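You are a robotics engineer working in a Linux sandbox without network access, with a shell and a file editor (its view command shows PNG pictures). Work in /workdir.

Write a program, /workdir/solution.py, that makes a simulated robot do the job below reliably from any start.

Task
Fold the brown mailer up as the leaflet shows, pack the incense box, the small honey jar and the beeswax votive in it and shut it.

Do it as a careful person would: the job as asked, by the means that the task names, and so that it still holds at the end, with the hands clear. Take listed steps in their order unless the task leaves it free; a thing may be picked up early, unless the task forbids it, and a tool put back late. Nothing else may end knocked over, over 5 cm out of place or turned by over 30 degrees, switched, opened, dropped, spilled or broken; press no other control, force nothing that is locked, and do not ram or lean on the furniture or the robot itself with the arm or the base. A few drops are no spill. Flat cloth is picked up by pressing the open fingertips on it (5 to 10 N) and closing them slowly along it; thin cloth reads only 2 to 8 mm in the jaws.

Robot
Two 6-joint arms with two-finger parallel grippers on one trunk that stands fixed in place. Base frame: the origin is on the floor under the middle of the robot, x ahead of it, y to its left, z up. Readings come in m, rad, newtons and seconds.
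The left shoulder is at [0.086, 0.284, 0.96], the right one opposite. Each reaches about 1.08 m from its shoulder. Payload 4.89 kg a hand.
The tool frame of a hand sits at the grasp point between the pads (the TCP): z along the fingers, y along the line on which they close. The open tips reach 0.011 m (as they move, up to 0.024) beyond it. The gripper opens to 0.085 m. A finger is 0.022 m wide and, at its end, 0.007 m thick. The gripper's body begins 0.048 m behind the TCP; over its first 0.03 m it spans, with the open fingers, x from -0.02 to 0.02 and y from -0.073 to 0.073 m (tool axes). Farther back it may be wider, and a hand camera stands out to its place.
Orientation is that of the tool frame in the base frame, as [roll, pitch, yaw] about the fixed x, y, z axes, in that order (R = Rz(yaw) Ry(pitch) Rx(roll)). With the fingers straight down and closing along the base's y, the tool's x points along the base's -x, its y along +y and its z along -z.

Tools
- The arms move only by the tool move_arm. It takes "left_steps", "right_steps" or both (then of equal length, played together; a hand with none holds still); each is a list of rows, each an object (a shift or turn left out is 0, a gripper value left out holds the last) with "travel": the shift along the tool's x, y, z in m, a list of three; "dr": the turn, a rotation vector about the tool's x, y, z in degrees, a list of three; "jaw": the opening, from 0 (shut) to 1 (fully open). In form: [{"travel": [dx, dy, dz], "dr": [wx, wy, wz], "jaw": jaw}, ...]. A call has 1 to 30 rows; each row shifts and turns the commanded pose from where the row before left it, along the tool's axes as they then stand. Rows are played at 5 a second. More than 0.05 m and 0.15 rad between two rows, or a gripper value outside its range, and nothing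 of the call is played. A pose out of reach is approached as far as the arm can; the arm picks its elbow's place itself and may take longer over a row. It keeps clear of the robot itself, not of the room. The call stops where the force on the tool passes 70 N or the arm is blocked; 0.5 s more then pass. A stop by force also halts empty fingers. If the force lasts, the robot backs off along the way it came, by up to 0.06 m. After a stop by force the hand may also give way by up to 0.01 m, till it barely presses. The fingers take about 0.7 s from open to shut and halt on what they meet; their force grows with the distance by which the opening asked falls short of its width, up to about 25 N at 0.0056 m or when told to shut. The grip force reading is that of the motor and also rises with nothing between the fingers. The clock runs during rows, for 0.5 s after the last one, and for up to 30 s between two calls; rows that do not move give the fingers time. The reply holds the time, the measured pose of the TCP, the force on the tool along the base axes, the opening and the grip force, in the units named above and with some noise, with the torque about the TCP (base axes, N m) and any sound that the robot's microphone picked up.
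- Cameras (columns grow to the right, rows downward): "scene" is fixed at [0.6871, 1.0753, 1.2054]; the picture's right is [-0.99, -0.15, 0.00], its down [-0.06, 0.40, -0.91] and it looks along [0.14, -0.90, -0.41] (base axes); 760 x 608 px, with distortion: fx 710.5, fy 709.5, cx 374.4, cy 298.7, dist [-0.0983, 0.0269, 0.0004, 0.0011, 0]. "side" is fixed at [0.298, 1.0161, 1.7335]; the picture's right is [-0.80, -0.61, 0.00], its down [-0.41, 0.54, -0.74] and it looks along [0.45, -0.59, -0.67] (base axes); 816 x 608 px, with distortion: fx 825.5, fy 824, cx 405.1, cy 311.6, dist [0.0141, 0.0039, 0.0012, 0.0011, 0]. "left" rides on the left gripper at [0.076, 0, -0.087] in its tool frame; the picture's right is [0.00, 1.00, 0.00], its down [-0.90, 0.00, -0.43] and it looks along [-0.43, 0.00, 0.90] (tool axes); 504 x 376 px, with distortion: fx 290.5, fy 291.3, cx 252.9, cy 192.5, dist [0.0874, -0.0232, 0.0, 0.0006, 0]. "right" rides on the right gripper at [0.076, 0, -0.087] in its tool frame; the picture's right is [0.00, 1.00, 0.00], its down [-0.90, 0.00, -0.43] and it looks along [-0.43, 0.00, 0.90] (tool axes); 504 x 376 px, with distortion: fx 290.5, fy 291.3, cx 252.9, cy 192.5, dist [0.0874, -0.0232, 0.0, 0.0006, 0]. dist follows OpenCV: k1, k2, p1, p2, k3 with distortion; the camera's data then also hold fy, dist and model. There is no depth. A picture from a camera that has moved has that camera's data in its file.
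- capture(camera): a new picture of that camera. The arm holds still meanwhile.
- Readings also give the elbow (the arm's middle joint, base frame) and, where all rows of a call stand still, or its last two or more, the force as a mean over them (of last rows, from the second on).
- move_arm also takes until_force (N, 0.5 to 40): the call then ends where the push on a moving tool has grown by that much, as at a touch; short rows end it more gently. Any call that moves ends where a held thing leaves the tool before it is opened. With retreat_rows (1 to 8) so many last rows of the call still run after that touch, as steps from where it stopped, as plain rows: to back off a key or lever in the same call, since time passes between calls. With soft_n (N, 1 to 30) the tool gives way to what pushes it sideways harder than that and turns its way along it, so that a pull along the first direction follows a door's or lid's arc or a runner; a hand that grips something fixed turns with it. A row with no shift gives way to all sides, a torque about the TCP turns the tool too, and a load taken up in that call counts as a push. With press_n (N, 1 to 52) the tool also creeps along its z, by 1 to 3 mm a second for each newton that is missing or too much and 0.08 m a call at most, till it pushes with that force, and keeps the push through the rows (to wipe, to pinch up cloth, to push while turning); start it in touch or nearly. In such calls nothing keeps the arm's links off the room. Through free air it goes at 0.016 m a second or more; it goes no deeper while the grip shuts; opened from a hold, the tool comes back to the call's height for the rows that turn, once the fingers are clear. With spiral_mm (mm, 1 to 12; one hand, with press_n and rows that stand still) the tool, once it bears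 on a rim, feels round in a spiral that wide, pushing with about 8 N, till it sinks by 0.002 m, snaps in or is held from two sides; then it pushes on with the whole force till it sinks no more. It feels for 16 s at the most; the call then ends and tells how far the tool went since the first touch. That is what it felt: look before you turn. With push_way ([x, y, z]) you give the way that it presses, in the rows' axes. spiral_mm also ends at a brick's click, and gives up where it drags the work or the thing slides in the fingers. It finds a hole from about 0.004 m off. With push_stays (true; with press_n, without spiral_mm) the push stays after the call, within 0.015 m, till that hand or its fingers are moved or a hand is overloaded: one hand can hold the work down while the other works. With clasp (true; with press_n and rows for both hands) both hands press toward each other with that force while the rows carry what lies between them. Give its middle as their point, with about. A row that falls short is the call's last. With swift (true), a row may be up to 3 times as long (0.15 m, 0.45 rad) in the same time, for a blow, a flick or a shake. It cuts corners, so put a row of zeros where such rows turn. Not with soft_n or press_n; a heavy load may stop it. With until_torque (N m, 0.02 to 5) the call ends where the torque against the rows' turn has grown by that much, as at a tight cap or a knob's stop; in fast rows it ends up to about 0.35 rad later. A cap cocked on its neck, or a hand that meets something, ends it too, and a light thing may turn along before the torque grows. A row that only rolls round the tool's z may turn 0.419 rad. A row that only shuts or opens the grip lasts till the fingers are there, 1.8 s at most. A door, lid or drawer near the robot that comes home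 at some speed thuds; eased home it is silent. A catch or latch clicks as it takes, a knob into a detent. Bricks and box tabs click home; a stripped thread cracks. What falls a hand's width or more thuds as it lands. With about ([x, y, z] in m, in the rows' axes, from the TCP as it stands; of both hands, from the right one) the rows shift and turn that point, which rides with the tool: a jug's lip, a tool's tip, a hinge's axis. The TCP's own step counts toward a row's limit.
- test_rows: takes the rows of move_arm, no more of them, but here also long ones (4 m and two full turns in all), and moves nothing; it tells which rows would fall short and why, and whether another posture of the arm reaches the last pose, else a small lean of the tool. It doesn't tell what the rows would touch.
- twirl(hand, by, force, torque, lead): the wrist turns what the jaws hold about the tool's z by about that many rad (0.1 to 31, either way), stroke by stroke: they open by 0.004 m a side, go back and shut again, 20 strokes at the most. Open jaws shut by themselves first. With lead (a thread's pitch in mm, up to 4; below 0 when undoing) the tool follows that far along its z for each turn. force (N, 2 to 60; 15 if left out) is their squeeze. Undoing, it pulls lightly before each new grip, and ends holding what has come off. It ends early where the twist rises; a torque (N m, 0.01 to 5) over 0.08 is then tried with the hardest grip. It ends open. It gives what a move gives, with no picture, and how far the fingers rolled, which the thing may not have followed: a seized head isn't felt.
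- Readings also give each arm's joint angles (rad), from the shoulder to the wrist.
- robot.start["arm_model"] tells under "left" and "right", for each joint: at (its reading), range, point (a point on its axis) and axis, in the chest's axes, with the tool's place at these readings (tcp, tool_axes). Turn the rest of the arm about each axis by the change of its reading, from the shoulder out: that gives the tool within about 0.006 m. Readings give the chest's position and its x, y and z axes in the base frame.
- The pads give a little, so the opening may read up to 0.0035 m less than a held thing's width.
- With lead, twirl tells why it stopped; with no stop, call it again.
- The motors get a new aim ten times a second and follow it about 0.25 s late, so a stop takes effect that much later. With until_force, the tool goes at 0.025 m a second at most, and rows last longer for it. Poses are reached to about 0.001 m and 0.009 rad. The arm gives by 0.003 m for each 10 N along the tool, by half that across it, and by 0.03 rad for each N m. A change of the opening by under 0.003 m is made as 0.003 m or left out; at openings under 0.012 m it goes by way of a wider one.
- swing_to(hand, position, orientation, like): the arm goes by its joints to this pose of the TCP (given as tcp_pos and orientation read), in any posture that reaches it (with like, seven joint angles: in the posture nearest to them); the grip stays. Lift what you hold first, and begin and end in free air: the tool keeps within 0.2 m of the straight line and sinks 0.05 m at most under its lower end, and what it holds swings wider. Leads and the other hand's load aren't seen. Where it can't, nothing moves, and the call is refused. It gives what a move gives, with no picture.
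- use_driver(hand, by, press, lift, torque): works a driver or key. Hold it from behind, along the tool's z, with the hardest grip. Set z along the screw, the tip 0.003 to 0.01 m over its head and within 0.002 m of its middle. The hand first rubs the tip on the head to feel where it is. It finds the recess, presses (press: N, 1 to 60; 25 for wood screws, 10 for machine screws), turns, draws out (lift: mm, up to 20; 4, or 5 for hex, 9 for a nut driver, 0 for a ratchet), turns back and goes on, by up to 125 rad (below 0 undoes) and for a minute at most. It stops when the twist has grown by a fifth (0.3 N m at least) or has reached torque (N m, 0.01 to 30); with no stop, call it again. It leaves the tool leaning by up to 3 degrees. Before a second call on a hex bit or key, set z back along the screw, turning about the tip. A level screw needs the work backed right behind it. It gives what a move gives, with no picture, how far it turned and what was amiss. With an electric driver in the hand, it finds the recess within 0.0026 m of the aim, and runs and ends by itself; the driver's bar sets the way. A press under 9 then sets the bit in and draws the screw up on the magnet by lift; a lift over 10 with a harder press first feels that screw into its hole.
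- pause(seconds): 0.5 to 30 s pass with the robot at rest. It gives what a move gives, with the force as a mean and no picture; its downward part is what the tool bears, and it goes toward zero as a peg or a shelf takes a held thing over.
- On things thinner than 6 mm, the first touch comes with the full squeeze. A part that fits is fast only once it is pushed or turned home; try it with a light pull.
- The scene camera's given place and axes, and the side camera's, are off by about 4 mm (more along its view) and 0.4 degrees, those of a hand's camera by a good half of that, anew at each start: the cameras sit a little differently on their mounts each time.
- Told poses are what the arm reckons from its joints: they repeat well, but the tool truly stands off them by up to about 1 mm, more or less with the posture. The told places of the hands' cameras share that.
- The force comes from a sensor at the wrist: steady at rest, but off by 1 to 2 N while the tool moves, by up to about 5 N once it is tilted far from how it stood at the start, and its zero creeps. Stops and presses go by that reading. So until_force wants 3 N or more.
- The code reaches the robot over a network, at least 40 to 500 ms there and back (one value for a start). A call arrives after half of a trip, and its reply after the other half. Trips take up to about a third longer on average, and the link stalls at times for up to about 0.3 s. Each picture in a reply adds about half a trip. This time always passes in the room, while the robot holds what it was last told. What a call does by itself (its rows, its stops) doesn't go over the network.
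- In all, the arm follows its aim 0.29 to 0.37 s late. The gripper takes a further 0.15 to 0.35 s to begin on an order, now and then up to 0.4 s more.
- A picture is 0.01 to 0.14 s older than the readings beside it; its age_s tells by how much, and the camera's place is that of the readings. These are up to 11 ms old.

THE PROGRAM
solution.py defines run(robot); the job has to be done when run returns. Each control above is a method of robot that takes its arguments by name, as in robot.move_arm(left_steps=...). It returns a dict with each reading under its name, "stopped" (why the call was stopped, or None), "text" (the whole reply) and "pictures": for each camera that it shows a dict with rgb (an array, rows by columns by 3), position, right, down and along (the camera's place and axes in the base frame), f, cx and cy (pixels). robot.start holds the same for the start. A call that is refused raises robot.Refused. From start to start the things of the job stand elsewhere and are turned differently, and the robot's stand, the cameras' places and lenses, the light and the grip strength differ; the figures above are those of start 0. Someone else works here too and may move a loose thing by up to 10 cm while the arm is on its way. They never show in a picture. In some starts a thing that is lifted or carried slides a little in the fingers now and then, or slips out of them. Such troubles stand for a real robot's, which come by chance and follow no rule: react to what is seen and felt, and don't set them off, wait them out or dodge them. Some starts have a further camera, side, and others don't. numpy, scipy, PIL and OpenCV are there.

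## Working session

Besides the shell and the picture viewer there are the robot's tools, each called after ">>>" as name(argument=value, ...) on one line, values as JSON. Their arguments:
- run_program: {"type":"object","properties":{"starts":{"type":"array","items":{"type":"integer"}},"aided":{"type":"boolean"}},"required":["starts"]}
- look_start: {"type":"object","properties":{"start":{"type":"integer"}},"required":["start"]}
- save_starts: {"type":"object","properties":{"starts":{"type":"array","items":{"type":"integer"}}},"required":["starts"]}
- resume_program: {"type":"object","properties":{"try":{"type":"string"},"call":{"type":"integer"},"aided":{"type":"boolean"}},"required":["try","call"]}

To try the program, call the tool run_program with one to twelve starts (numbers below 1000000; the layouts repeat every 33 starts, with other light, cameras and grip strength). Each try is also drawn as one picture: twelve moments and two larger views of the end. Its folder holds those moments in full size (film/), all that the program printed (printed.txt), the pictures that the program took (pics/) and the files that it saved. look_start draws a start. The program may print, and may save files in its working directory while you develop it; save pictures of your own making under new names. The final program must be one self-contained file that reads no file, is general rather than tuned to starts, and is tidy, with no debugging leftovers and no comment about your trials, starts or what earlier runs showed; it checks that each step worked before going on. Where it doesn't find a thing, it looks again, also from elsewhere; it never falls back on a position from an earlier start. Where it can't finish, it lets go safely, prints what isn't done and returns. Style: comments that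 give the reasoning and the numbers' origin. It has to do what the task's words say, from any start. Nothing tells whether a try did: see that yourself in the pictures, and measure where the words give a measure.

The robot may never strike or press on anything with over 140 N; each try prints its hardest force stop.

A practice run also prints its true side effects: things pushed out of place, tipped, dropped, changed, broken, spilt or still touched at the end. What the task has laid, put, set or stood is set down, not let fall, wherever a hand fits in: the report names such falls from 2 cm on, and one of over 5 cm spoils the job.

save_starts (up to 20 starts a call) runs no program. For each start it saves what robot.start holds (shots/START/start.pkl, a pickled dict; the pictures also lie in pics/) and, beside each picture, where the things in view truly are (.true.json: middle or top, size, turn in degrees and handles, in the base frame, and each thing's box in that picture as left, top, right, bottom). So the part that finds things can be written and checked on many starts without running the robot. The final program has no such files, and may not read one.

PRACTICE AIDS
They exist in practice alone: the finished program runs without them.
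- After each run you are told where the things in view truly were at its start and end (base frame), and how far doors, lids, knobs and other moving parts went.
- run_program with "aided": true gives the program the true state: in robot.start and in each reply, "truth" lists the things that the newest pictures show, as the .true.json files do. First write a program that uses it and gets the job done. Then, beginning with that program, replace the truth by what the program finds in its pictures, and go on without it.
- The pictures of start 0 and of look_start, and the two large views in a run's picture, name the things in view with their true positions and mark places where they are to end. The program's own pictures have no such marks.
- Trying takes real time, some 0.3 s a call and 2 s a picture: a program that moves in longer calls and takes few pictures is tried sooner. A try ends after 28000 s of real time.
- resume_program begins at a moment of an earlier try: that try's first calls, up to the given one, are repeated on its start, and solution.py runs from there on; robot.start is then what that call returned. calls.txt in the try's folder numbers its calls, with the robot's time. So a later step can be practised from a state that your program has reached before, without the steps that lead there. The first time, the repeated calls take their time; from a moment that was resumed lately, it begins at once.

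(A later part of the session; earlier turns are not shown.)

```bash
            # Card that slides off a finger is reported as a lost load too: go on from the row that was cut short.
            false_losses += 1
            row = re.search(r"row (\d+)", stopped)
            done = max(int(row.group(1)) - 1, 0) if row else 30
            rest = {h: poses[min(done, len(poses) - 1):] for h, poses in rows.items()}
            count = max(map(len, rest.values()))
            rows = self.rows({**rest, **{h: [pose] * count for h, pose in holding.items()}}, step, turn)
        return True

    def go(self, hand, p, R=None, gap=None, **options):
        return self.move({hand: [(p, self.goal[hand][1] if R is None else R, gap)]}, **options)

    def shift(self, hand, by, **options):
        return self.go(hand, self.goal[hand][0] + by, **options)

    def rest(self, hand, gap=None, rows=4):
        """Stand still, which gives the jaws time to get to that opening and the force reading time to settle."""
        self.move({hand: [(*self.goal[hand], gap)] * rows})


# ---------------------------------------------------------------- the mailer
# The mailer's frame has its origin on the table under the base's middle, x along its length, y toward the lid and z up.
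# All sizes are measured on the flat blank, from crease to crease; the ears and wings hinge at those values of x.
CARD = 3.0
HALF_LENGTH, HALF_WIDTH, WALL, WALL_TOP, INNER, LID, FLAP = 103.2, 52.6, 61.0, 7.0, 60.0, 101.6, 55.3
EAR_HINGE, WING_HINGE = 99.8, 91.6


def _panels():
    """name: (parent, a point of the crease, its axis, outline), all as the blank lies flat."""
    def mirrored(half):
        return half + [(-x, y) for x, y in reversed(half)]

    back, lid, top = HALF_WIDTH + WALL, HALF_WIDTH + WALL + LID, HALF_LENGTH + WALL
    inner, end = top + WALL_TOP, top + WALL_TOP + INNER
    panels = {
        "base": (None, (0, 0), X, mirrored([(HALF_LENGTH, -HALF_WIDTH), (HALF_LENGTH, HALF_WIDTH)])),
        "front wall": ("base", (0, -HALF_WIDTH), -X,
                       mirrored([(0.1, -103), (7, -106), (10.5, -back), (100.5, -back), (100.5, -HALF_WIDTH)])),
        "back wall": ("base", (0, HALF_WIDTH), X, mirrored([(100.5, HALF_WIDTH), (100.5, back)])),
        "lid": ("back wall", (0, back), X, mirrored([(92.5, back), (92.5, lid)])),
        "tuck flap": ("lid", (0, lid), X, mirrored([(87.5, lid), (87.5, 251), (85.5, 260), (78, 268), (68, lid + FLAP)])),
    }
    ear = [(EAR_HINGE, 55.3), (145, 55.3), (148.5, 59), (148.5, 96), (124, 110), (EAR_HINGE, 111.5)]
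    wing = [(WING_HINGE, 116), (100, 117.5), (110, 121.5), (120, 128), (131, 139.5), (140, 152), (146, 163), (146, 186),
            (141, 194), (WING_HINGE, 211)]
    for side, s in (("left ", -1), ("right ", 1)):
        for part, parent, x, outline in (
                ("front ear", "front wall", EAR_HINGE, [(u, -v) for u, v in ear]),
                ("back ear", "back wall", EAR_HINGE, ear),
                ("lid wing", "lid", WING_HINGE, wing),
                ("outer wall", "base", HALF_LENGTH, [(HALF_LENGTH, -53), (top + 1, -54), (top + 1, 54), (HALF_LENGTH, 53)]),
                ("wall top", side + "outer wall", top, [(top, -50), (inner, -50), (inner, 50), (top, 50)]),
                ("inner wall", side + "wall top", inner, [(inner, -50), (end, -47), (end, 47), (inner, 50)])):
            panels[side + part] = (parent, (s * x, 0), -s * Y, [(s * u, v) for u, v in outline])
    return panels


PANELS = _panels()


def panel_frames(angles):
    """For each panel (R, t): with its creases at those angles, the flat blank's point p lies at R p + t."""
    frames = {}
    for name, (parent, at, axis, _) in PANELS.items():
        if parent is None:
            frames[name] = (np.eye(3), Z * CARD / 2)
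            continue
        R, t = frames[parent]
        fold, at = rot(axis, angles.get(name, 0.0)), np.array([*at, 0.0])
        frames[name] = (R @ fold, t + R @ (at - fold @ at))
    return frames


class Place:
    """Where a thing stands: takes points and poses between its own frame and the base frame."""

    def __init__(self, x, y, z, yaw):
        self.origin, self.yaw, self.R = np.array([x, y, z], float), yaw, rot(Z, yaw)

    @classmethod
    def of(cls, state):
        return cls(state["x"], state["y"], state["z"], state["yaw"])

    def at(self, p):
        return self.origin + np.asarray(p, float) @ self.R.T

    def local(self, p):
        return (np.asarray(p, float) - self.origin) @ self.R

    def path(self, poses):
        return [(self.at(p), self.R @ R, *gap) for p, R, *gap in poses]
E
cat > dev/see.py <<'E'


# ---------------------------------------------------------------- seeing
# Only the hand cameras are used: they get close, and the fixed ones are too far off for the 2 mm that folding needs.
USUAL_TABLE = 750.0  # a table's usual height: the first guess, which is then fitted and at last felt
MOUNT_SPREAD = (2.0, 2.0, 3.0, 0.25, 0.25, 0.25)  # how far a hand camera may sit off its told place and axes


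def _pick(image, uv, outside=0):
    """The picture's values at the nearest pixels."""
    u, v = np.rint(uv[..., 0]).astype(int), np.rint(uv[..., 1]).astype(int)
    inside = (u >= 0) & (u < image.shape[1]) & (v >= 0) & (v < image.shape[0])
    return np.where(inside, image[v.clip(0, image.shape[0] - 1), u.clip(0, image.shape[1] - 1)], outside)


def _chroma(rgb):
    """Brightness, and red and blue against green, as logarithms: shade changes the first alone, a cast adds a constant."""
    log = np.log(cv2.GaussianBlur(rgb.astype(np.float32), (0, 0), 0.6) + 4)
    return np.dstack([log[..., 1], log[..., 0] - log[..., 1], log[..., 2] - log[..., 1]])


class Camera:
    """What is learnt about one camera: how it sits on its mount (shift and turn) and how it renders the table."""

    def __init__(self):
        self.mount = np.zeros(6)
        self.table_colour = None


class View:
    """A hand camera's picture, with its pixels sorted: `free` of the fingers, bare `table`, and brown `card`."""

    def __init__(self, picture, camera, hand_pose):
        self.camera = camera
        self.position = np.array(picture["position"]) * 1000
        self.axes = Rot.from_matrix(np.column_stack([picture[k] for k in ("right", "down", "along")])).as_matrix()
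        self.focal = np.array([picture["f"], picture.get("fy", picture["f"])])
        self.centre = np.array([picture["cx"], picture["cy"]])
        self.dist = picture.get("dist", np.zeros(5))
        self.chroma = _chroma(picture["rgb"])
        self.free = self._beside_fingers(*hand_pose)
        if camera.table_colour is None:
            camera.table_colour = self._commonest_colour()
        self._classify(camera.table_colour)

    def project(self, points, mount=None):
        mount = self.camera.mount if mount is None else mount
        q = ((points - self.position) @ self.axes - mount[:3]) @ Rot.from_rotvec(mount[3:], degrees=True).as_matrix()
        # Points far outside the picture are drawn in to where the lens model still holds.
        xy = q[..., :2] / np.maximum(q[..., 2], np.hypot(q[..., 0], q[..., 1]) / 1.3 + 1e-9)[..., None]
        x, y = xy[..., 0], xy[..., 1]
        k1, k2, p1, p2, k3 = self.dist
        r2 = x * x + y * y
        s = 1 + r2 * (k1 + r2 * (k2 + r2 * k3))
        return np.stack([x * s + 2 * p1 * x * y + p2 * (r2 + 2 * x * x),
                         y * s + p1 * (r2 + 2 * y * y) + 2 * p2 * x * y], -1) * self.focal + self.centre

    def _beside_fingers(self, p, R, gap):
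        """The pixels that the hand leaves free. Each finger is two hulls of sections (half width, y from, y to, z)."""
        free, t, g = np.ones(self.chroma.shape[:2], np.uint8), tip_reach(gap), gap / 2
        for s in (-1, 1):
            for sections in (((13, g - 2, g + 12, t + 2), (13, g - 2, g + 17, t - 38)),
                             ((13, g - 2, g + 17, t - 34), (21, g - 2, g + 34, t - 45), (20, g / 2, 74, -62))):
                corners = [(sx * x, s * y, z) for x, y0, y1, z in sections for sx in (-1, 1) for y in (y0, y1)]
                uv = self.project(np.array(corners) @ R.T + p, np.zeros(6))
                cv2.fillConvexPoly(free, cv2.convexHull(np.rint(uv).astype(np.int32)), 0)
        return cv2.erode(free, np.ones((7, 7), np.uint8))

    def _commonest_colour(self):
        """The table fills the space before the robot. Of what lies there only the card, warm in hue, is as large."""
        uv = self.project(grid(np.arange(620, 1000, 5), np.arange(-300, 300, 5), USUAL_TABLE))
        uv = np.rint(uv[_pick(self.free, uv) > 0]).astype(int)
        colours = self.chroma[uv[:, 1], uv[:, 0]]
        colours = colours[(colours[:, 0] > np.log(40)) & (colours[:, 1] - colours[:, 2] < 0.15)]
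        if len(colours) < 100:
            raise Trouble("no table is in view")
        alike = np.linalg.norm(colours[::20, None, 1:] - colours[:, 1:], axis=2) < 0.06
        return np.median(colours[alike[alike.sum(1).argmax()]], 0)

    def _classify(self, colour):
        """All colours are taken against the table's, which cancels the light and the camera's cast."""
        off = self.chroma - colour
        like = (off[..., 0] > -0.8) & (abs(off[..., 1]) < 0.2) & (abs(off[..., 2]) < 0.09) & (self.free > 0)
        # Sheen and shade drift over the table, so each pixel is compared with the table round it.
        weight = cv2.GaussianBlur(like.astype(np.float32), (0, 0), 18)[..., None]
        self.hue = off - cv2.GaussianBlur(off * like[..., None], (0, 0), 18) / (weight + 0.01)
        dark, red, blue = np.minimum(self.hue[..., 0], 0), self.hue[..., 1], self.hue[..., 2]
        # The divisors are how far grain and shadows take the blue-green table: to half its brightness, but little in hue.
        self.strange = np.sqrt((dark / 0.75) ** 2 + (red / np.where(red > 0, 0.24, 0.45)) ** 2 + (blue / 0.12) ** 2) - 1
        self.table = (self.strange < 0) & (self.free > 0)
        # Card has more red than the table and less blue, about 0.25 in their sum; the floor boards are redder still.
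        self.card = (red > 0.35) & (blue < -0.15) & (abs(red + blue - 0.25) < 0.19) & (self.free > 0)
        # This passes zero in the blurred step from table to card, which places an edge to a fraction of a pixel.
        self.warmth = red - blue - 0.42

    def on_card(self, mask):
        """The same view with the card inside that mask counted as bare background, like the table."""
        view, (bright, red, blue) = copy(self), self.hue.transpose(2, 0, 1)
        usual = np.median(np.append((red + blue)[mask & self.card], 0.25))
        # The goods are yellower than card (wax, honey), greener (the carton) or brighter (the jar's metal lid).
        yellower = usual - 0.11 + 0.07 * np.minimum(bright, 0) - red - blue
        foreign = 4 * np.maximum.reduce([yellower, 0.36 - red, bright - 0.45])
        view.strange = np.where(mask, np.minimum(self.strange, foreign), self.strange).astype(np.float32)
        view.table = (view.strange < 0) & (self.free > 0)
        return view


def carve(views, points, thing):
    """For each point: -1 if any view shows the table through it, else +1 if one shows `thing(view)` there, else 0."""
    empty, filled = np.zeros((2, *points.shape[:-1]), bool)
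    for view in views:
        uv = view.project(points)
        empty |= _pick(view.table, uv, False)
        filled |= _pick(thing(view), uv, False)
    return np.where(empty, -1, filled).astype(np.float32)


def table_edge(views, z):
    """The x of the table's near edge, which runs along y: where 20 mm of table begin, with neither table nor card before."""
    xs, steps = np.arange(450, 760, 1.0), []
    for view in views:
        uv = view.project(grid(xs, view.position[1] + np.arange(-300, 300, 5), z))
        table, beyond = _pick(view.table, uv, False), _pick((view.free > 0) & ~view.table & ~view.card, uv, False)
        for on, off in zip(table.T, beyond.T):
            i = np.argmax(np.convolve(on, np.ones(20), "valid") > 19)
            if i > 10 and off[i - 10:i - 3].all():
                steps.append(xs[i])
    return float(np.median(steps)) if len(steps) > 20 else None


# ---------------------------------------------------------------- fitting shapes to outlines
# A shape is a function that takes a state (x, y, z, yaw, and the mailer's folds by name) to prisms in the base frame.
def _subdivided(outline, step=10.0):
    """The outline with corners at most `step` apart, so that its edges bend with the lens."""
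    outline = np.array(outline, float)
    return np.vstack([np.linspace(a, b, int(np.ceil(np.linalg.norm(b - a) / step)), endpoint=False)
                      for a, b in zip(outline, np.roll(outline, -1, 0))])


def _prism(outline, low, high):
    return np.array([np.column_stack([outline, np.full(len(outline), z)]) for z in (low, high)])


def corners_of(prisms):
    return np.vstack([prism.reshape(-1, 3) for prism in prisms])


def silhouette(view, prisms, scale=1):
    mask = np.zeros(np.multiply(view.free.shape, scale), np.uint8)
    for prism in prisms:
        # OpenCV takes corners in sixteenths of a pixel here.
        low, high = np.rint(((view.project(prism) + 0.5) * scale - 0.5) * 16).astype(np.int32)
        for face in (low, high):
            cv2.fillPoly(mask, [face], 1, shift=4)
        for quad in np.stack([low, high, np.roll(high, 1, 0), np.roll(low, 1, 0)], 1):
            cv2.fillConvexPoly(mask, quad, 1, shift=4)
    return mask


def _edge_samples(prisms):
    """Points 4 to 5 mm apart along the prisms' edges, each as two corners' numbers and the share of the second."""
    rows, first = [], 0
    for prism in prisms:
        n, i = prism.shape[1], np.arange(prism.shape[1])
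        for face in (first, first + n):
            rows += [np.column_stack([face + i, face + (i + 1) % n, np.full(n, k)]) for k in (0.25, 0.75)]
        if (height := np.linalg.norm(prism[1, 0] - prism[0, 0])) > 10:
            rows += [np.column_stack([first + i, first + n + i, np.full(n, k)])
                     for k in np.arange(3, height - 2, 4) / height]
        first += 2 * n
    rows = np.vstack(rows)
    return rows[:, 0].astype(int), rows[:, 1].astype(int), rows[:, 2:]


def _find_edges(view, prisms, samples, reach, signed, telling):
    """Look up to `reach` pixels across the silhouette for the nearest step from the thing to the table.

    Gives the samples' numbers, the outward normals and the steps' places in the picture, and how many samples could
    have had a step: those that have a pixel of `telling` outside them.
    """
    a, b, k = samples
    uv = view.project(corners_of(prisms))
    at, along = uv[a] * (1 - k) + uv[b] * k, uv[b] - uv[a]
    length = np.linalg.norm(along, axis=1, keepdims=True)
    normal = along[:, ::-1] * [1, -1] / (length + 1e-9)
    mask = silhouette(view, prisms, 3)

    def covered(by):
        return _pick(mask, (at + normal * by + 0.5) * 3 - 0.5, 1) > 0

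    # Blur hides what is narrower than a few pixels, so a sample needs 2 of the thing inside and 4 of table outside.
    normal *= np.where(covered(0.9), -1, 1)[:, None]
    outermost = ~covered(0.9) & ~covered(2.5) & ~covered(4) & covered(-1) & covered(-2)
    chosen = np.flatnonzero(outermost & (length[:, 0] > 1.5))
    if not len(chosen):
        return chosen, np.zeros((0, 2)), np.zeros((0, 2)), 0
    offsets = np.arange(-reach - 3, reach + 3.1, 0.5)
    line = at[chosen, None] + normal[chosen, None] * offsets[:, None]
    value = cv2.remap(signed, *line.astype(np.float32).transpose(2, 0, 1), cv2.INTER_LINEAR)
    table, free = _pick(view.table, line, False), _pick(view.free, line) > 0
    i = np.arange(6, len(offsets) - 7)
    step = ((value[:, i] > 0) & (value[:, i + 1] <= 0) & (value[:, i - 2] > 0) & (value[:, i - 5] > 0)
            & table[:, i + 5] & table[:, i + 7] & free[:, i - 6] & free[:, i + 7])
    best = i[np.argmin(np.where(step, abs(offsets[i]), np.inf), 1)]
    rows, found = np.arange(len(chosen)), step.any(1)
    inner, outer = value[rows, best], value[rows, best + 1]
    offset = offsets[best] + 0.5 * inner / np.where(found, inner - outer, 1)
    could = found | (free.all(1) & _pick(telling, line[:, -1], False))
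    return chosen[found], normal[chosen][found], (at[chosen] + normal[chosen] * offset[:, None])[found], int(could.sum())


def fit(views, shape, state, spread, maps, calibrate=False, reaches=(12, 8, 5, 3, 3)):
    """Move the entries of `state` that `spread` names until the shape's silhouettes lie on those in the views.

    `spread` tells how far each may be off. `maps(view)` gives a picture that is positive on the thing, and the pixels
    against which its edge would show. With `calibrate` the cameras' mounts are fitted too. Each round looks for the
    edges within the next of `reaches`. Gives the new state, the number of edge points that agree, and their share.
    """
    names, state = list(spread), dict(state)
    cameras = list(dict.fromkeys(view.camera for view in views)) if calibrate else []
    # The last unknown is how far blur moves all edges outward, in pixels.
    sigma = np.r_[list(spread.values()), np.tile(MOUNT_SPREAD, len(cameras)), 0.3]
    first = np.r_[[state.setdefault(n, 0.0) for n in names], np.ravel([c.mount for c in cameras]), 0.0]
    x, samples = first.copy(), _edge_samples(shape(state))

    def apply(x):
        state.update(zip(names, x))
        for camera, mount in zip(cameras, x[len(names):-1].reshape(-1, 6)):
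            camera.mount = mount
        return shape(state)

    def residuals(x, edges):
        corners, (a, b, k) = corners_of(apply(x)), samples
        points = corners[a] * (1 - k) + corners[b] * k
        return np.concatenate([((view.project(points[i]) - seen) * normal).sum(1)
                               for view, (i, normal, seen, _) in zip(views, edges)]) + x[-1]

    for reach in reaches:
        prisms = apply(x)
        edges = [_find_edges(view, prisms, samples, reach, *maps(view)) for view in views]
        r = residuals(x, edges)
        slope = np.column_stack([(residuals(x + d, edges) - r) * 100 for d in np.diag(sigma) / 100])
        u = np.zeros(len(x))
        for _ in range(8):
            # Least squares that play down far points. Neighbours err alike, so each counts as good to 1.5 pixels only.
            weighted = slope.T / (1.5 ** 2 * (1 + ((r + slope @ u) / (reach / 5)) ** 2))
            u = -np.linalg.solve(weighted @ slope + np.eye(len(x)), weighted @ r + (x - first) / sigma)
        x = x + u * sigma
    agree = int((abs(residuals(x, edges)) < 1.2).sum())
    return state, agree, agree / max(sum(e[3] for e in edges), 1)


# ---------------------------------------------------------------- finding the mailer
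SLABS = {name: _prism(_subdivided(panel[3]), -CARD / 2, CARD / 2) for name, panel in PANELS.items()}


def mailer_shape(state):
    place = Place.of(state)
    return [place.at(SLABS[name] @ R.T + t) for name, (R, t) in panel_frames(state).items()]


def card_maps(view):
    return view.warmth, view.table | view.card


def search_mailer(views, state, yaws, xs, ys):
    """The state, with a place on that grid and one of those yaws, in which the mailer best fills what may be card."""
    inner = []
    for name, (R, t) in panel_frames(state).items():
        outline = np.array(PANELS[name][3], np.float32)
        spots = grid(*(np.arange(a + 4, b, 8) for a, b in zip(outline.min(0), outline.max(0))), 0).reshape(-1, 3)
        inner.append(spots[[cv2.pointPolygonTest(outline, tuple(p[:2]), False) > 0 for p in spots]] @ R.T + t)
    inner, cell = np.vstack(inner), xs[1] - xs[0]
    # The model is cut into layers 25 mm thick, each matched with what the views allow at its height. It fits into 300 mm.
    half, layers = int(300 / cell), np.rint(inner[:, 2] / 25).astype(int)
    wide = [np.arange(-half, len(v) + half) * cell + v[0] for v in (xs, ys)]
    maps = {n: carve(views, grid(*wide, state["z"] + max(25 * n, 2)), lambda v: v.card) for n in set(layers)}
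    best = (-np.inf,)
    for yaw in yaws:
        cells = np.rint((inner @ rot(Z, yaw).T)[:, :2] / cell).astype(int) + half
        stamps = {n: np.zeros((2 * half + 1,) * 2, np.float32) for n in maps}
        for n, stamp in stamps.items():
            np.add.at(stamp, tuple(cells[layers == n].T), 1 / len(inner))
        # A band of bare table is wanted round the whole, or any wide brown surface would do.
        shadow = cv2.dilate((sum(stamps.values()) > 0).astype(np.uint8), np.ones((3, 3), np.uint8))
        band = cv2.dilate(shadow, np.ones((5, 5), np.uint8)) - shadow
        stamps[0] -= band * np.float32(0.5 / band.sum())
        score = sum(cv2.matchTemplate(maps[n], stamps[n], cv2.TM_CCORR) for n in maps)
        i, j = np.unravel_index(score.argmax(), score.shape)
        best = max(best, (score[i, j], xs[i], ys[j], yaw))
    return {**state, **dict(zip(("x", "y", "yaw"), best[1:]))}


def mismatch(views, state):
    """The pixels in which the mailer's silhouettes and the pictures contradict each other; doubtful ones count 0.3."""
    count = 0
    for view in views:
        mask = silhouette(view, mailer_shape(state)) > 0
        count += (mask & view.table).sum() + (~mask & view.card).sum() + 0.3 * (mask & ~view.card & (view.free > 0)).sum()
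    return count


def locate_mailer(views, state, loose, choices):
    """The mailer's state as the views show it, starting from what it should be; None if they don't show it.

    `loose` tells how far each fold may have moved; `choices` lists the angles that some may have, the likeliest last.
    """
    state = {**state, **{name: angles[-1] for name, angles in choices.items()}}
    spread = {"x": 15, "y": 15, "yaw": 5, **loose, **dict.fromkeys(choices, 12)}
    # The top of the upright lid is so near the cameras that a few degrees of lean move it by many pixels.
    leans = (0, -8, 8) if "back wall" in spread else (0,)
    # A true fit has most of its edge points within a pixel; fewer while the cameras' mounts aren't known yet.
    good, enough = (0.8, 0.65) if views[0].camera.mount.any() else (0.6, 0.4)
    fits = []
    for anew in (False, True):
        if anew:
            # It may have been moved by 100 mm, or not have followed the hands at all.
            near = [np.arange(-180, 181, 6) + state[k] for k in "xy"]
            state = search_mailer(views, state, state["yaw"] + np.arange(-60, 61, 4), *near)
        for name, angles in choices.items():
            # Another angle than the likeliest has to explain 150 pixels more, about what noise along an edge comes to.
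            costs = [mismatch(views, {**state, name: angle}) + 150 * (angle != angles[-1]) for angle in angles]
            state[name] = angles[np.argmin(costs)]
        starts = [{**state, "back wall": state["back wall"] + lean} if lean else state for lean in leans]
        fits += [fit(views, mailer_shape, start, spread, card_maps, reaches=wide + (12, 8, 5, 3, 3))
                 for start in starts for wide in ((), (45, 30, 20))]
        found, agree, share = max(fits, key=lambda f: f[1] * f[2])
        if DEBUG and share < good: DEBUG(f"   fit {agree} {share:.2f}")
        if share > good:
            break
    return found if agree > 80 and share > enough else None


# ---------------------------------------------------------------- finding the goods
def _circle(diameter):
    return [heading(a)[:2] * diameter / 2 for a in range(0, 360, 15)]


# Their measured sizes, in the order of packing. `width` is what the jaws span. `grip` is the height at which the pads
# take hold: 15 to 17 mm of finger lie on the thing, and the knuckles stay above the mailer's walls.
Good = namedtuple("Good", "outline height width grip")
INCENSE, JAR, VOTIVE = "incense box", "honey jar", "votive"
INCENSE_LENGTH = 70.0
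GOODS = {INCENSE: Good(_subdivided([(35, 21), (-35, 21), (-35, -21), (35, -21)], 8), 26.0, 42.0, 17.0),
         JAR: Good(_circle(46), 38.0, 46.0, 29.0),
         VOTIVE: Good(_circle(42), 33.0, 42.0, 26.0)}


def good_shape(name):
    prism = _prism(GOODS[name].outline, 0, GOODS[name].height)
    return lambda state: [Place.of(state).at(prism)]


def radius_of(name):
    return np.linalg.norm(GOODS[name].outline, axis=1).max()


def apart(a, b):
    return np.hypot(a["x"] - b["x"], a["y"] - b["y"])


def colour_match(name, views, prisms):
    """From 0 to 1, how well a silhouette has that thing's colours: green, bright wax yellow, or amber and brass."""
    inside = [(cv2.erode(silhouette(view, prisms), np.ones((3, 3), np.uint8)) & view.free) > 0 for view in views]
    hue = np.vstack([view.hue[mask] for view, mask in zip(views, inside)])
    if len(hue) < 30:
        return 0.0
    bright, red, blue = hue.T
    wax = (blue < -0.6) & (red + 0.65 * blue < 0.12) & (bright > -0.45)
    warm, green = red - blue > 0.75, (red < 0.3) & (blue < -0.06)
    # Print covers up to half of the carton; labels, glare and shade take about a quarter of the others.
    return min({INCENSE: 2 * green.mean(), VOTIVE: 1.3 * wax.mean(), JAR: 1.3 * (warm & ~wax).mean()}[name], 1)


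def _patches(views, hidden, xs, ys, z):
    """Places on that grid that all views show as solid, with bare background round them, the best first."""
    cell = xs[1] - xs[0]
    # At 16 mm, about their middle, all three goods fill a radius of 19 mm, and none reaches beyond 42.
    solid = carve(views, grid(xs, ys, z + 16), lambda v: ~v.table & ~hidden[v] & (v.free > 0))
    radius = np.linalg.norm(grid(*[np.arange(-(62 // cell), 62 // cell + 1) * cell] * 2, 0), axis=2)
    disc, ring = radius < 19, (radius > 42) & (radius < 62)
    inner, outer, middle = (cv2.filter2D(solid, -1, k / k.sum()) for k in (disc, ring, np.exp(-(radius / 22) ** 2)))
    score = np.where(inner > 0.6, inner - outer + 0.3 * middle / max(middle.max(), 0.1), 0)
    for _ in range(10):
        i, j = np.unravel_index(score.argmax(), score.shape)
        if score[i, j] < 1.0:
            return
        score[np.hypot(*np.meshgrid(xs - xs[i], ys - ys[j], indexing="ij")) < 40] = 0
        yield {"x": xs[i], "y": ys[j], "z": z}


def _guesses(views, hidden, patch):
    """(merit, name, state) for each of the goods that the patch may be: how well outline and colours agree."""
    for name in GOODS:
        shape, spread = good_shape(name), {"x": 10, "y": 10, **({"yaw": 30} if name == INCENSE else {})}
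        for yaw in (0, 45, 90, 135) if name == INCENSE else (0,):
            state = {**patch, "yaw": yaw}
            if colour_match(name, views, shape(state)) > 0.3:
                state, agree, share = fit(views, shape, state, spread, lambda v: (v.strange, ~hidden[v]),
                                          reaches=(12, 9, 6, 4, 3))
                yield share * colour_match(name, views, shape(state)) * (agree > 20), name, state


def find_goods(views, mailer, known, xs, ys):
    """The goods that stand within that grid, on the table or on the mailer; a known one's spot isn't given to another."""
    card = {v: cv2.dilate(silhouette(v, mailer_shape(mailer)), np.ones((5, 5), np.uint8)) > 0 for v in views}
    guesses = [g for patch in _patches(views, card, xs, ys, mailer["z"]) for g in _guesses(views, card, patch) if g[0] > 0.3]
    # Against the brown card the amber jar shows only part of its outline, so less agreement has to do there.
    nothing = {v.on_card(mask): np.zeros_like(mask) for v, mask in card.items()}
    for patch in _patches(list(nothing), nothing, xs, ys, mailer["z"] + CARD):
        if all(_pick(mask, v.project(np.array([patch[k] for k in "xyz"])), True) for v, mask in card.items()):
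            guesses += [g for g in _guesses(list(nothing), nothing, patch) if g[0] > 0.2]
    found = {}
    for merit, name, state in sorted(guesses, key=lambda g: -g[0]):
        others = [*found.values(), *(s for n, s in known.items() if n != name)]
        if name not in found and all(apart(state, s) > 25 for s in others):
            found[name] = {**state, "merit": merit}
    return found
E
cat > dev/poses.py <<'E'


# ---------------------------------------------------------------- poses of the hands, in the mailer's frame
# Poses at the mailer's ends are given for its +x end. Their leans and rolls are those with which the knuckles, the
# camera and the wrist keep clear of the panels that already stand, of the table and of the other hand.
DOWN, ACROSS = aim(-Z, Y), aim(-Z, -Y)
LID_CREASE = np.array([0, HALF_WIDTH, WALL + CARD / 2])
# The outside of the shut fingers, from their tips to the knuckles.
FINGERS = np.array([[sx * x, sy * y, -back] for back in range(0, 38, 2) for sx in (-1, 1) for sy in (-1, 1)
                    for x, y in ((11, 7), (7.5, 13 if back > 7 else 7))])


def leaning(toward, degrees, roll=0.0):
    """A hand that points down, its back end leant toward a level direction; unrolled, its camera is on that side."""
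    axis = np.cross(Z, toward)
    return rot(axis, degrees) @ aim(-Z, -axis) @ rot(Z, roll)


def mirror(s, poses):
    """Poses for the mailer's +x end, taken to the end s."""
    flip = np.array([s, 1.0, 1.0])
    return [(p * flip, R * flip[:, None] * [1, s, 1], *gap) for p, R, *gap in poses]


def sweep(end, knots):
    """Poses, 7 degrees apart, of shut fingers that push the back (end = 1) or front (end = -1) wall round its crease.

    Each knot holds the wall's angle, the tips' distance from the crease along the wall and off its mid-plane, the
    slope of the hand, counted like the angle, and the tips' x. The tips should keep their distance from the crease:
    sliding toward it under load, their rubber would buckle the card.
    """
    hinge, flat, axis, poses = np.array([0, end * HALF_WIDTH, CARD / 2]), end * Y, end * X, []
    for a, b in zip(knots, knots[1:]):
        count = int(np.ceil(max(abs(b[0] - a[0]) / 7, 1)))
        for fold, radius, off, slope, x in np.linspace(a, b, count + 1)[int(bool(poses)):]:
            R = aim(-(rot(axis, slope) @ flat), axis)
            tips = hinge + X * x + rot(axis, fold) @ (flat * radius - Z * off)
            poses.append((tips - R[:, 2] * tip_reach(0), R, 0.0))
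    return poses


def under_edge(fold, length, slope, x):
    """The knot at which a panel's free edge lies on the fingers' upper side, 11 mm off their axis and 13 from the tips."""
    d = slope - fold
    return fold, length - 13 * cosd(d) + 11 * sind(d), CARD / 2 + 13 * sind(d) + 11 * cosd(d), slope, x


def on_wall(fold, x, radius=54.0):
    """The knot at which the tips' corner bears on the wall near its top. The hand trails it and stops short of upright."""
    slope = min(88.0, fold - 35.0)
    return fold, radius - 11 * sind(fold - slope), CARD / 2 + 10.5 * cosd(fold - slope), slope, x


def ear_pose(end, fold):
    """Shut fingers on the back (end = 1) or front (end = -1) ear, 38 mm out and low, so as not to rock its wall."""
    k = (fold + 15) / 163
    R = leaning(heading(45 - 90 * k), 38, 45) if end > 0 else leaning(heading(70 * k - 70), 38, 90)
    along, out = heading(-end * fold), heading(end * (90 - fold))
    return touching(np.array([EAR_HINGE, end * HALF_WIDTH, 14]) + along * 38 + out * CARD / 2, R, -out), R, 0.0


def on_inner_wall(outer, top, distance):
    """A point on the inner wall's outside, that far from its crease, and the normal there.

    `outer` is the outer wall's angle, and `top` that of both creases of the wall's top together.
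    """
    angles = {"right outer wall": outer, "right wall top": top / 2, "right inner wall": top / 2}
    R, t = panel_frames(angles)["right inner wall"]
    return R @ [HALF_LENGTH + WALL + WALL_TOP + distance, 0, -CARD / 2] + t, -R[:, 2]


def side_pose(outer, top):
    """Shut fingers that come from the front, under the inner wall's edge at first and then on its face."""
    fold = outer + top
    point, out = on_inner_wall(outer, top, 42)
    R = leaning(heading(np.interp(fold, [15, 90], [-90, -55])), np.interp(fold, [15, 90, 195], [48, 55, 25]))
    inward = Y * np.interp(fold, [15, 90], [-46, -30])
    # Only the part of the fingers that lies behind the panel's front edge, at y = -49, can touch it.
    points = FINGERS @ R.T + inward
    lead = np.max(points[points[:, 1] > -49] @ -out)
    return point + inward + out * lead - R[:, 2] * tip_reach(0), R, 0.0


def roll_pose(outer, top, astride):
    """Open fingers, one on the inner wall, set as they must be to have the other on the outer wall at top = astride.

    Closing this way rolls the inner wall down over the ears without pushing the mailer about. The tips go from 37 to
    47 mm below the top as the walls close, and the hand leans 12 degrees away from the upright lid.
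    """
    down = np.interp(astride, [110, 150], [37, 47])
    across = np.array([HALF_LENGTH + CARD / 2 + 1, 0, WALL + CARD / 2 - down]) - on_inner_wall(90, astride, down)[0]
    gap = np.linalg.norm(across)
    R = aim(np.cross(-across, Y), -across) @ rot(Y, -12)
    return on_inner_wall(outer, top, down)[0] + across / 2 - R[:, 2] * tip_reach(gap), R, gap


def flap_crease(lid):
    return LID_CREASE + rot(X, lid) @ Z * LID


def flap_pose(lid, flap, tips, x=0.0, gap=0.0):
    """Fingers on both faces of the tuck flap, their tips that far short of its crease."""
    turn = rot(X, lid + flap)
    return flap_crease(lid) + X * x + turn @ Z * (tips + tip_reach(CARD)), turn @ ACROSS, gap


def wing_pose(fold):
    """Shut fingers on the outside of the upright lid's wing, 40 mm out, where it is widest."""
    R = leaning(heading(25 - 75 * fold / 165), 50, 90)
    along, out = heading(-fold), heading(90 - fold)
    return touching(LID_CREASE + X * WING_HINGE + Z * 58 + along * 40 + out * CARD / 2, R, -out), R, 0.0


def wall_top_pose():
    """Spread fingertips on the outer edge of the side wall's top, where the lid and its wing pass them by."""
    R = leaning(X, 20)
    return np.array([HALF_LENGTH + 4.5, 0, WALL + CARD - 1]) - R[:, 2] * tip_reach(70), R, 70.0


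def behind_pose(lid, on_lid, gap, lean):
    """Open fingers, leaning that much toward the front, the rear tip on the lid that far from the flap's crease."""
    R = rot(X, lean) @ ACROSS
    return flap_crease(lid) + rot(X, lid) @ [0, CARD / 2, -on_lid] + R @ [0, gap / 2, -tip_reach(gap)], R, gap


def astride_pose(lid, flap, on_lid, on_flap):
    """Open fingers over the flap's crease, one tip on the lid and one on the flap, each that far from the crease."""
    rear = flap_crease(lid) + rot(X, lid) @ [0, CARD / 2, -on_lid]
    front = flap_crease(lid) + rot(X, lid + flap) @ [0, CARD / 2, on_flap]
    gap = np.linalg.norm(front - rear)
    R = aim(np.cross(X, front - rear), front - rear)
    return (rear + front) / 2 - R[:, 2] * tip_reach(gap), R, gap


def grasp_pose(name, foot, toward, lean, width):
    """In the base frame: the hand on a thing that stands at `foot`, leant toward that heading, tips 8 mm past the grip."""
    R = leaning(heading(toward), lean)
    return foot + Z * GOODS[name].grip + R[:, 2] * (8 - tip_reach(width)), R
E
grep -n "Place(" dev/chk.py dev/dbg.py tmp/h.py dev/rec.py | cut -c1-170; cat tmp/h.py
```

```text
dev/dbg.py:59:                    s += f" TRUE {g[:3]} {Place(m['centre'][0] * 1000, m['centre'][1] * 1000, m['yaw']).local(c).round()} yaw {wrap(t['yaw'] - m['yaw']):.0f
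dev/dbg.py:64:                    l = Place(m['centre'][0] * 1000, m['centre'][1] * 1000, m['yaw']).local(c).round()
import sys;sys.path.insert(0,'/workdir/dev')
src=''.join(open(f'/workdir/dev/{n}.py').read() for n in ('core','see','poses','job','chk'))
exec(src);from rec import load
np.set_printoptions(precision=1,suppress=True,linewidth=200)
```

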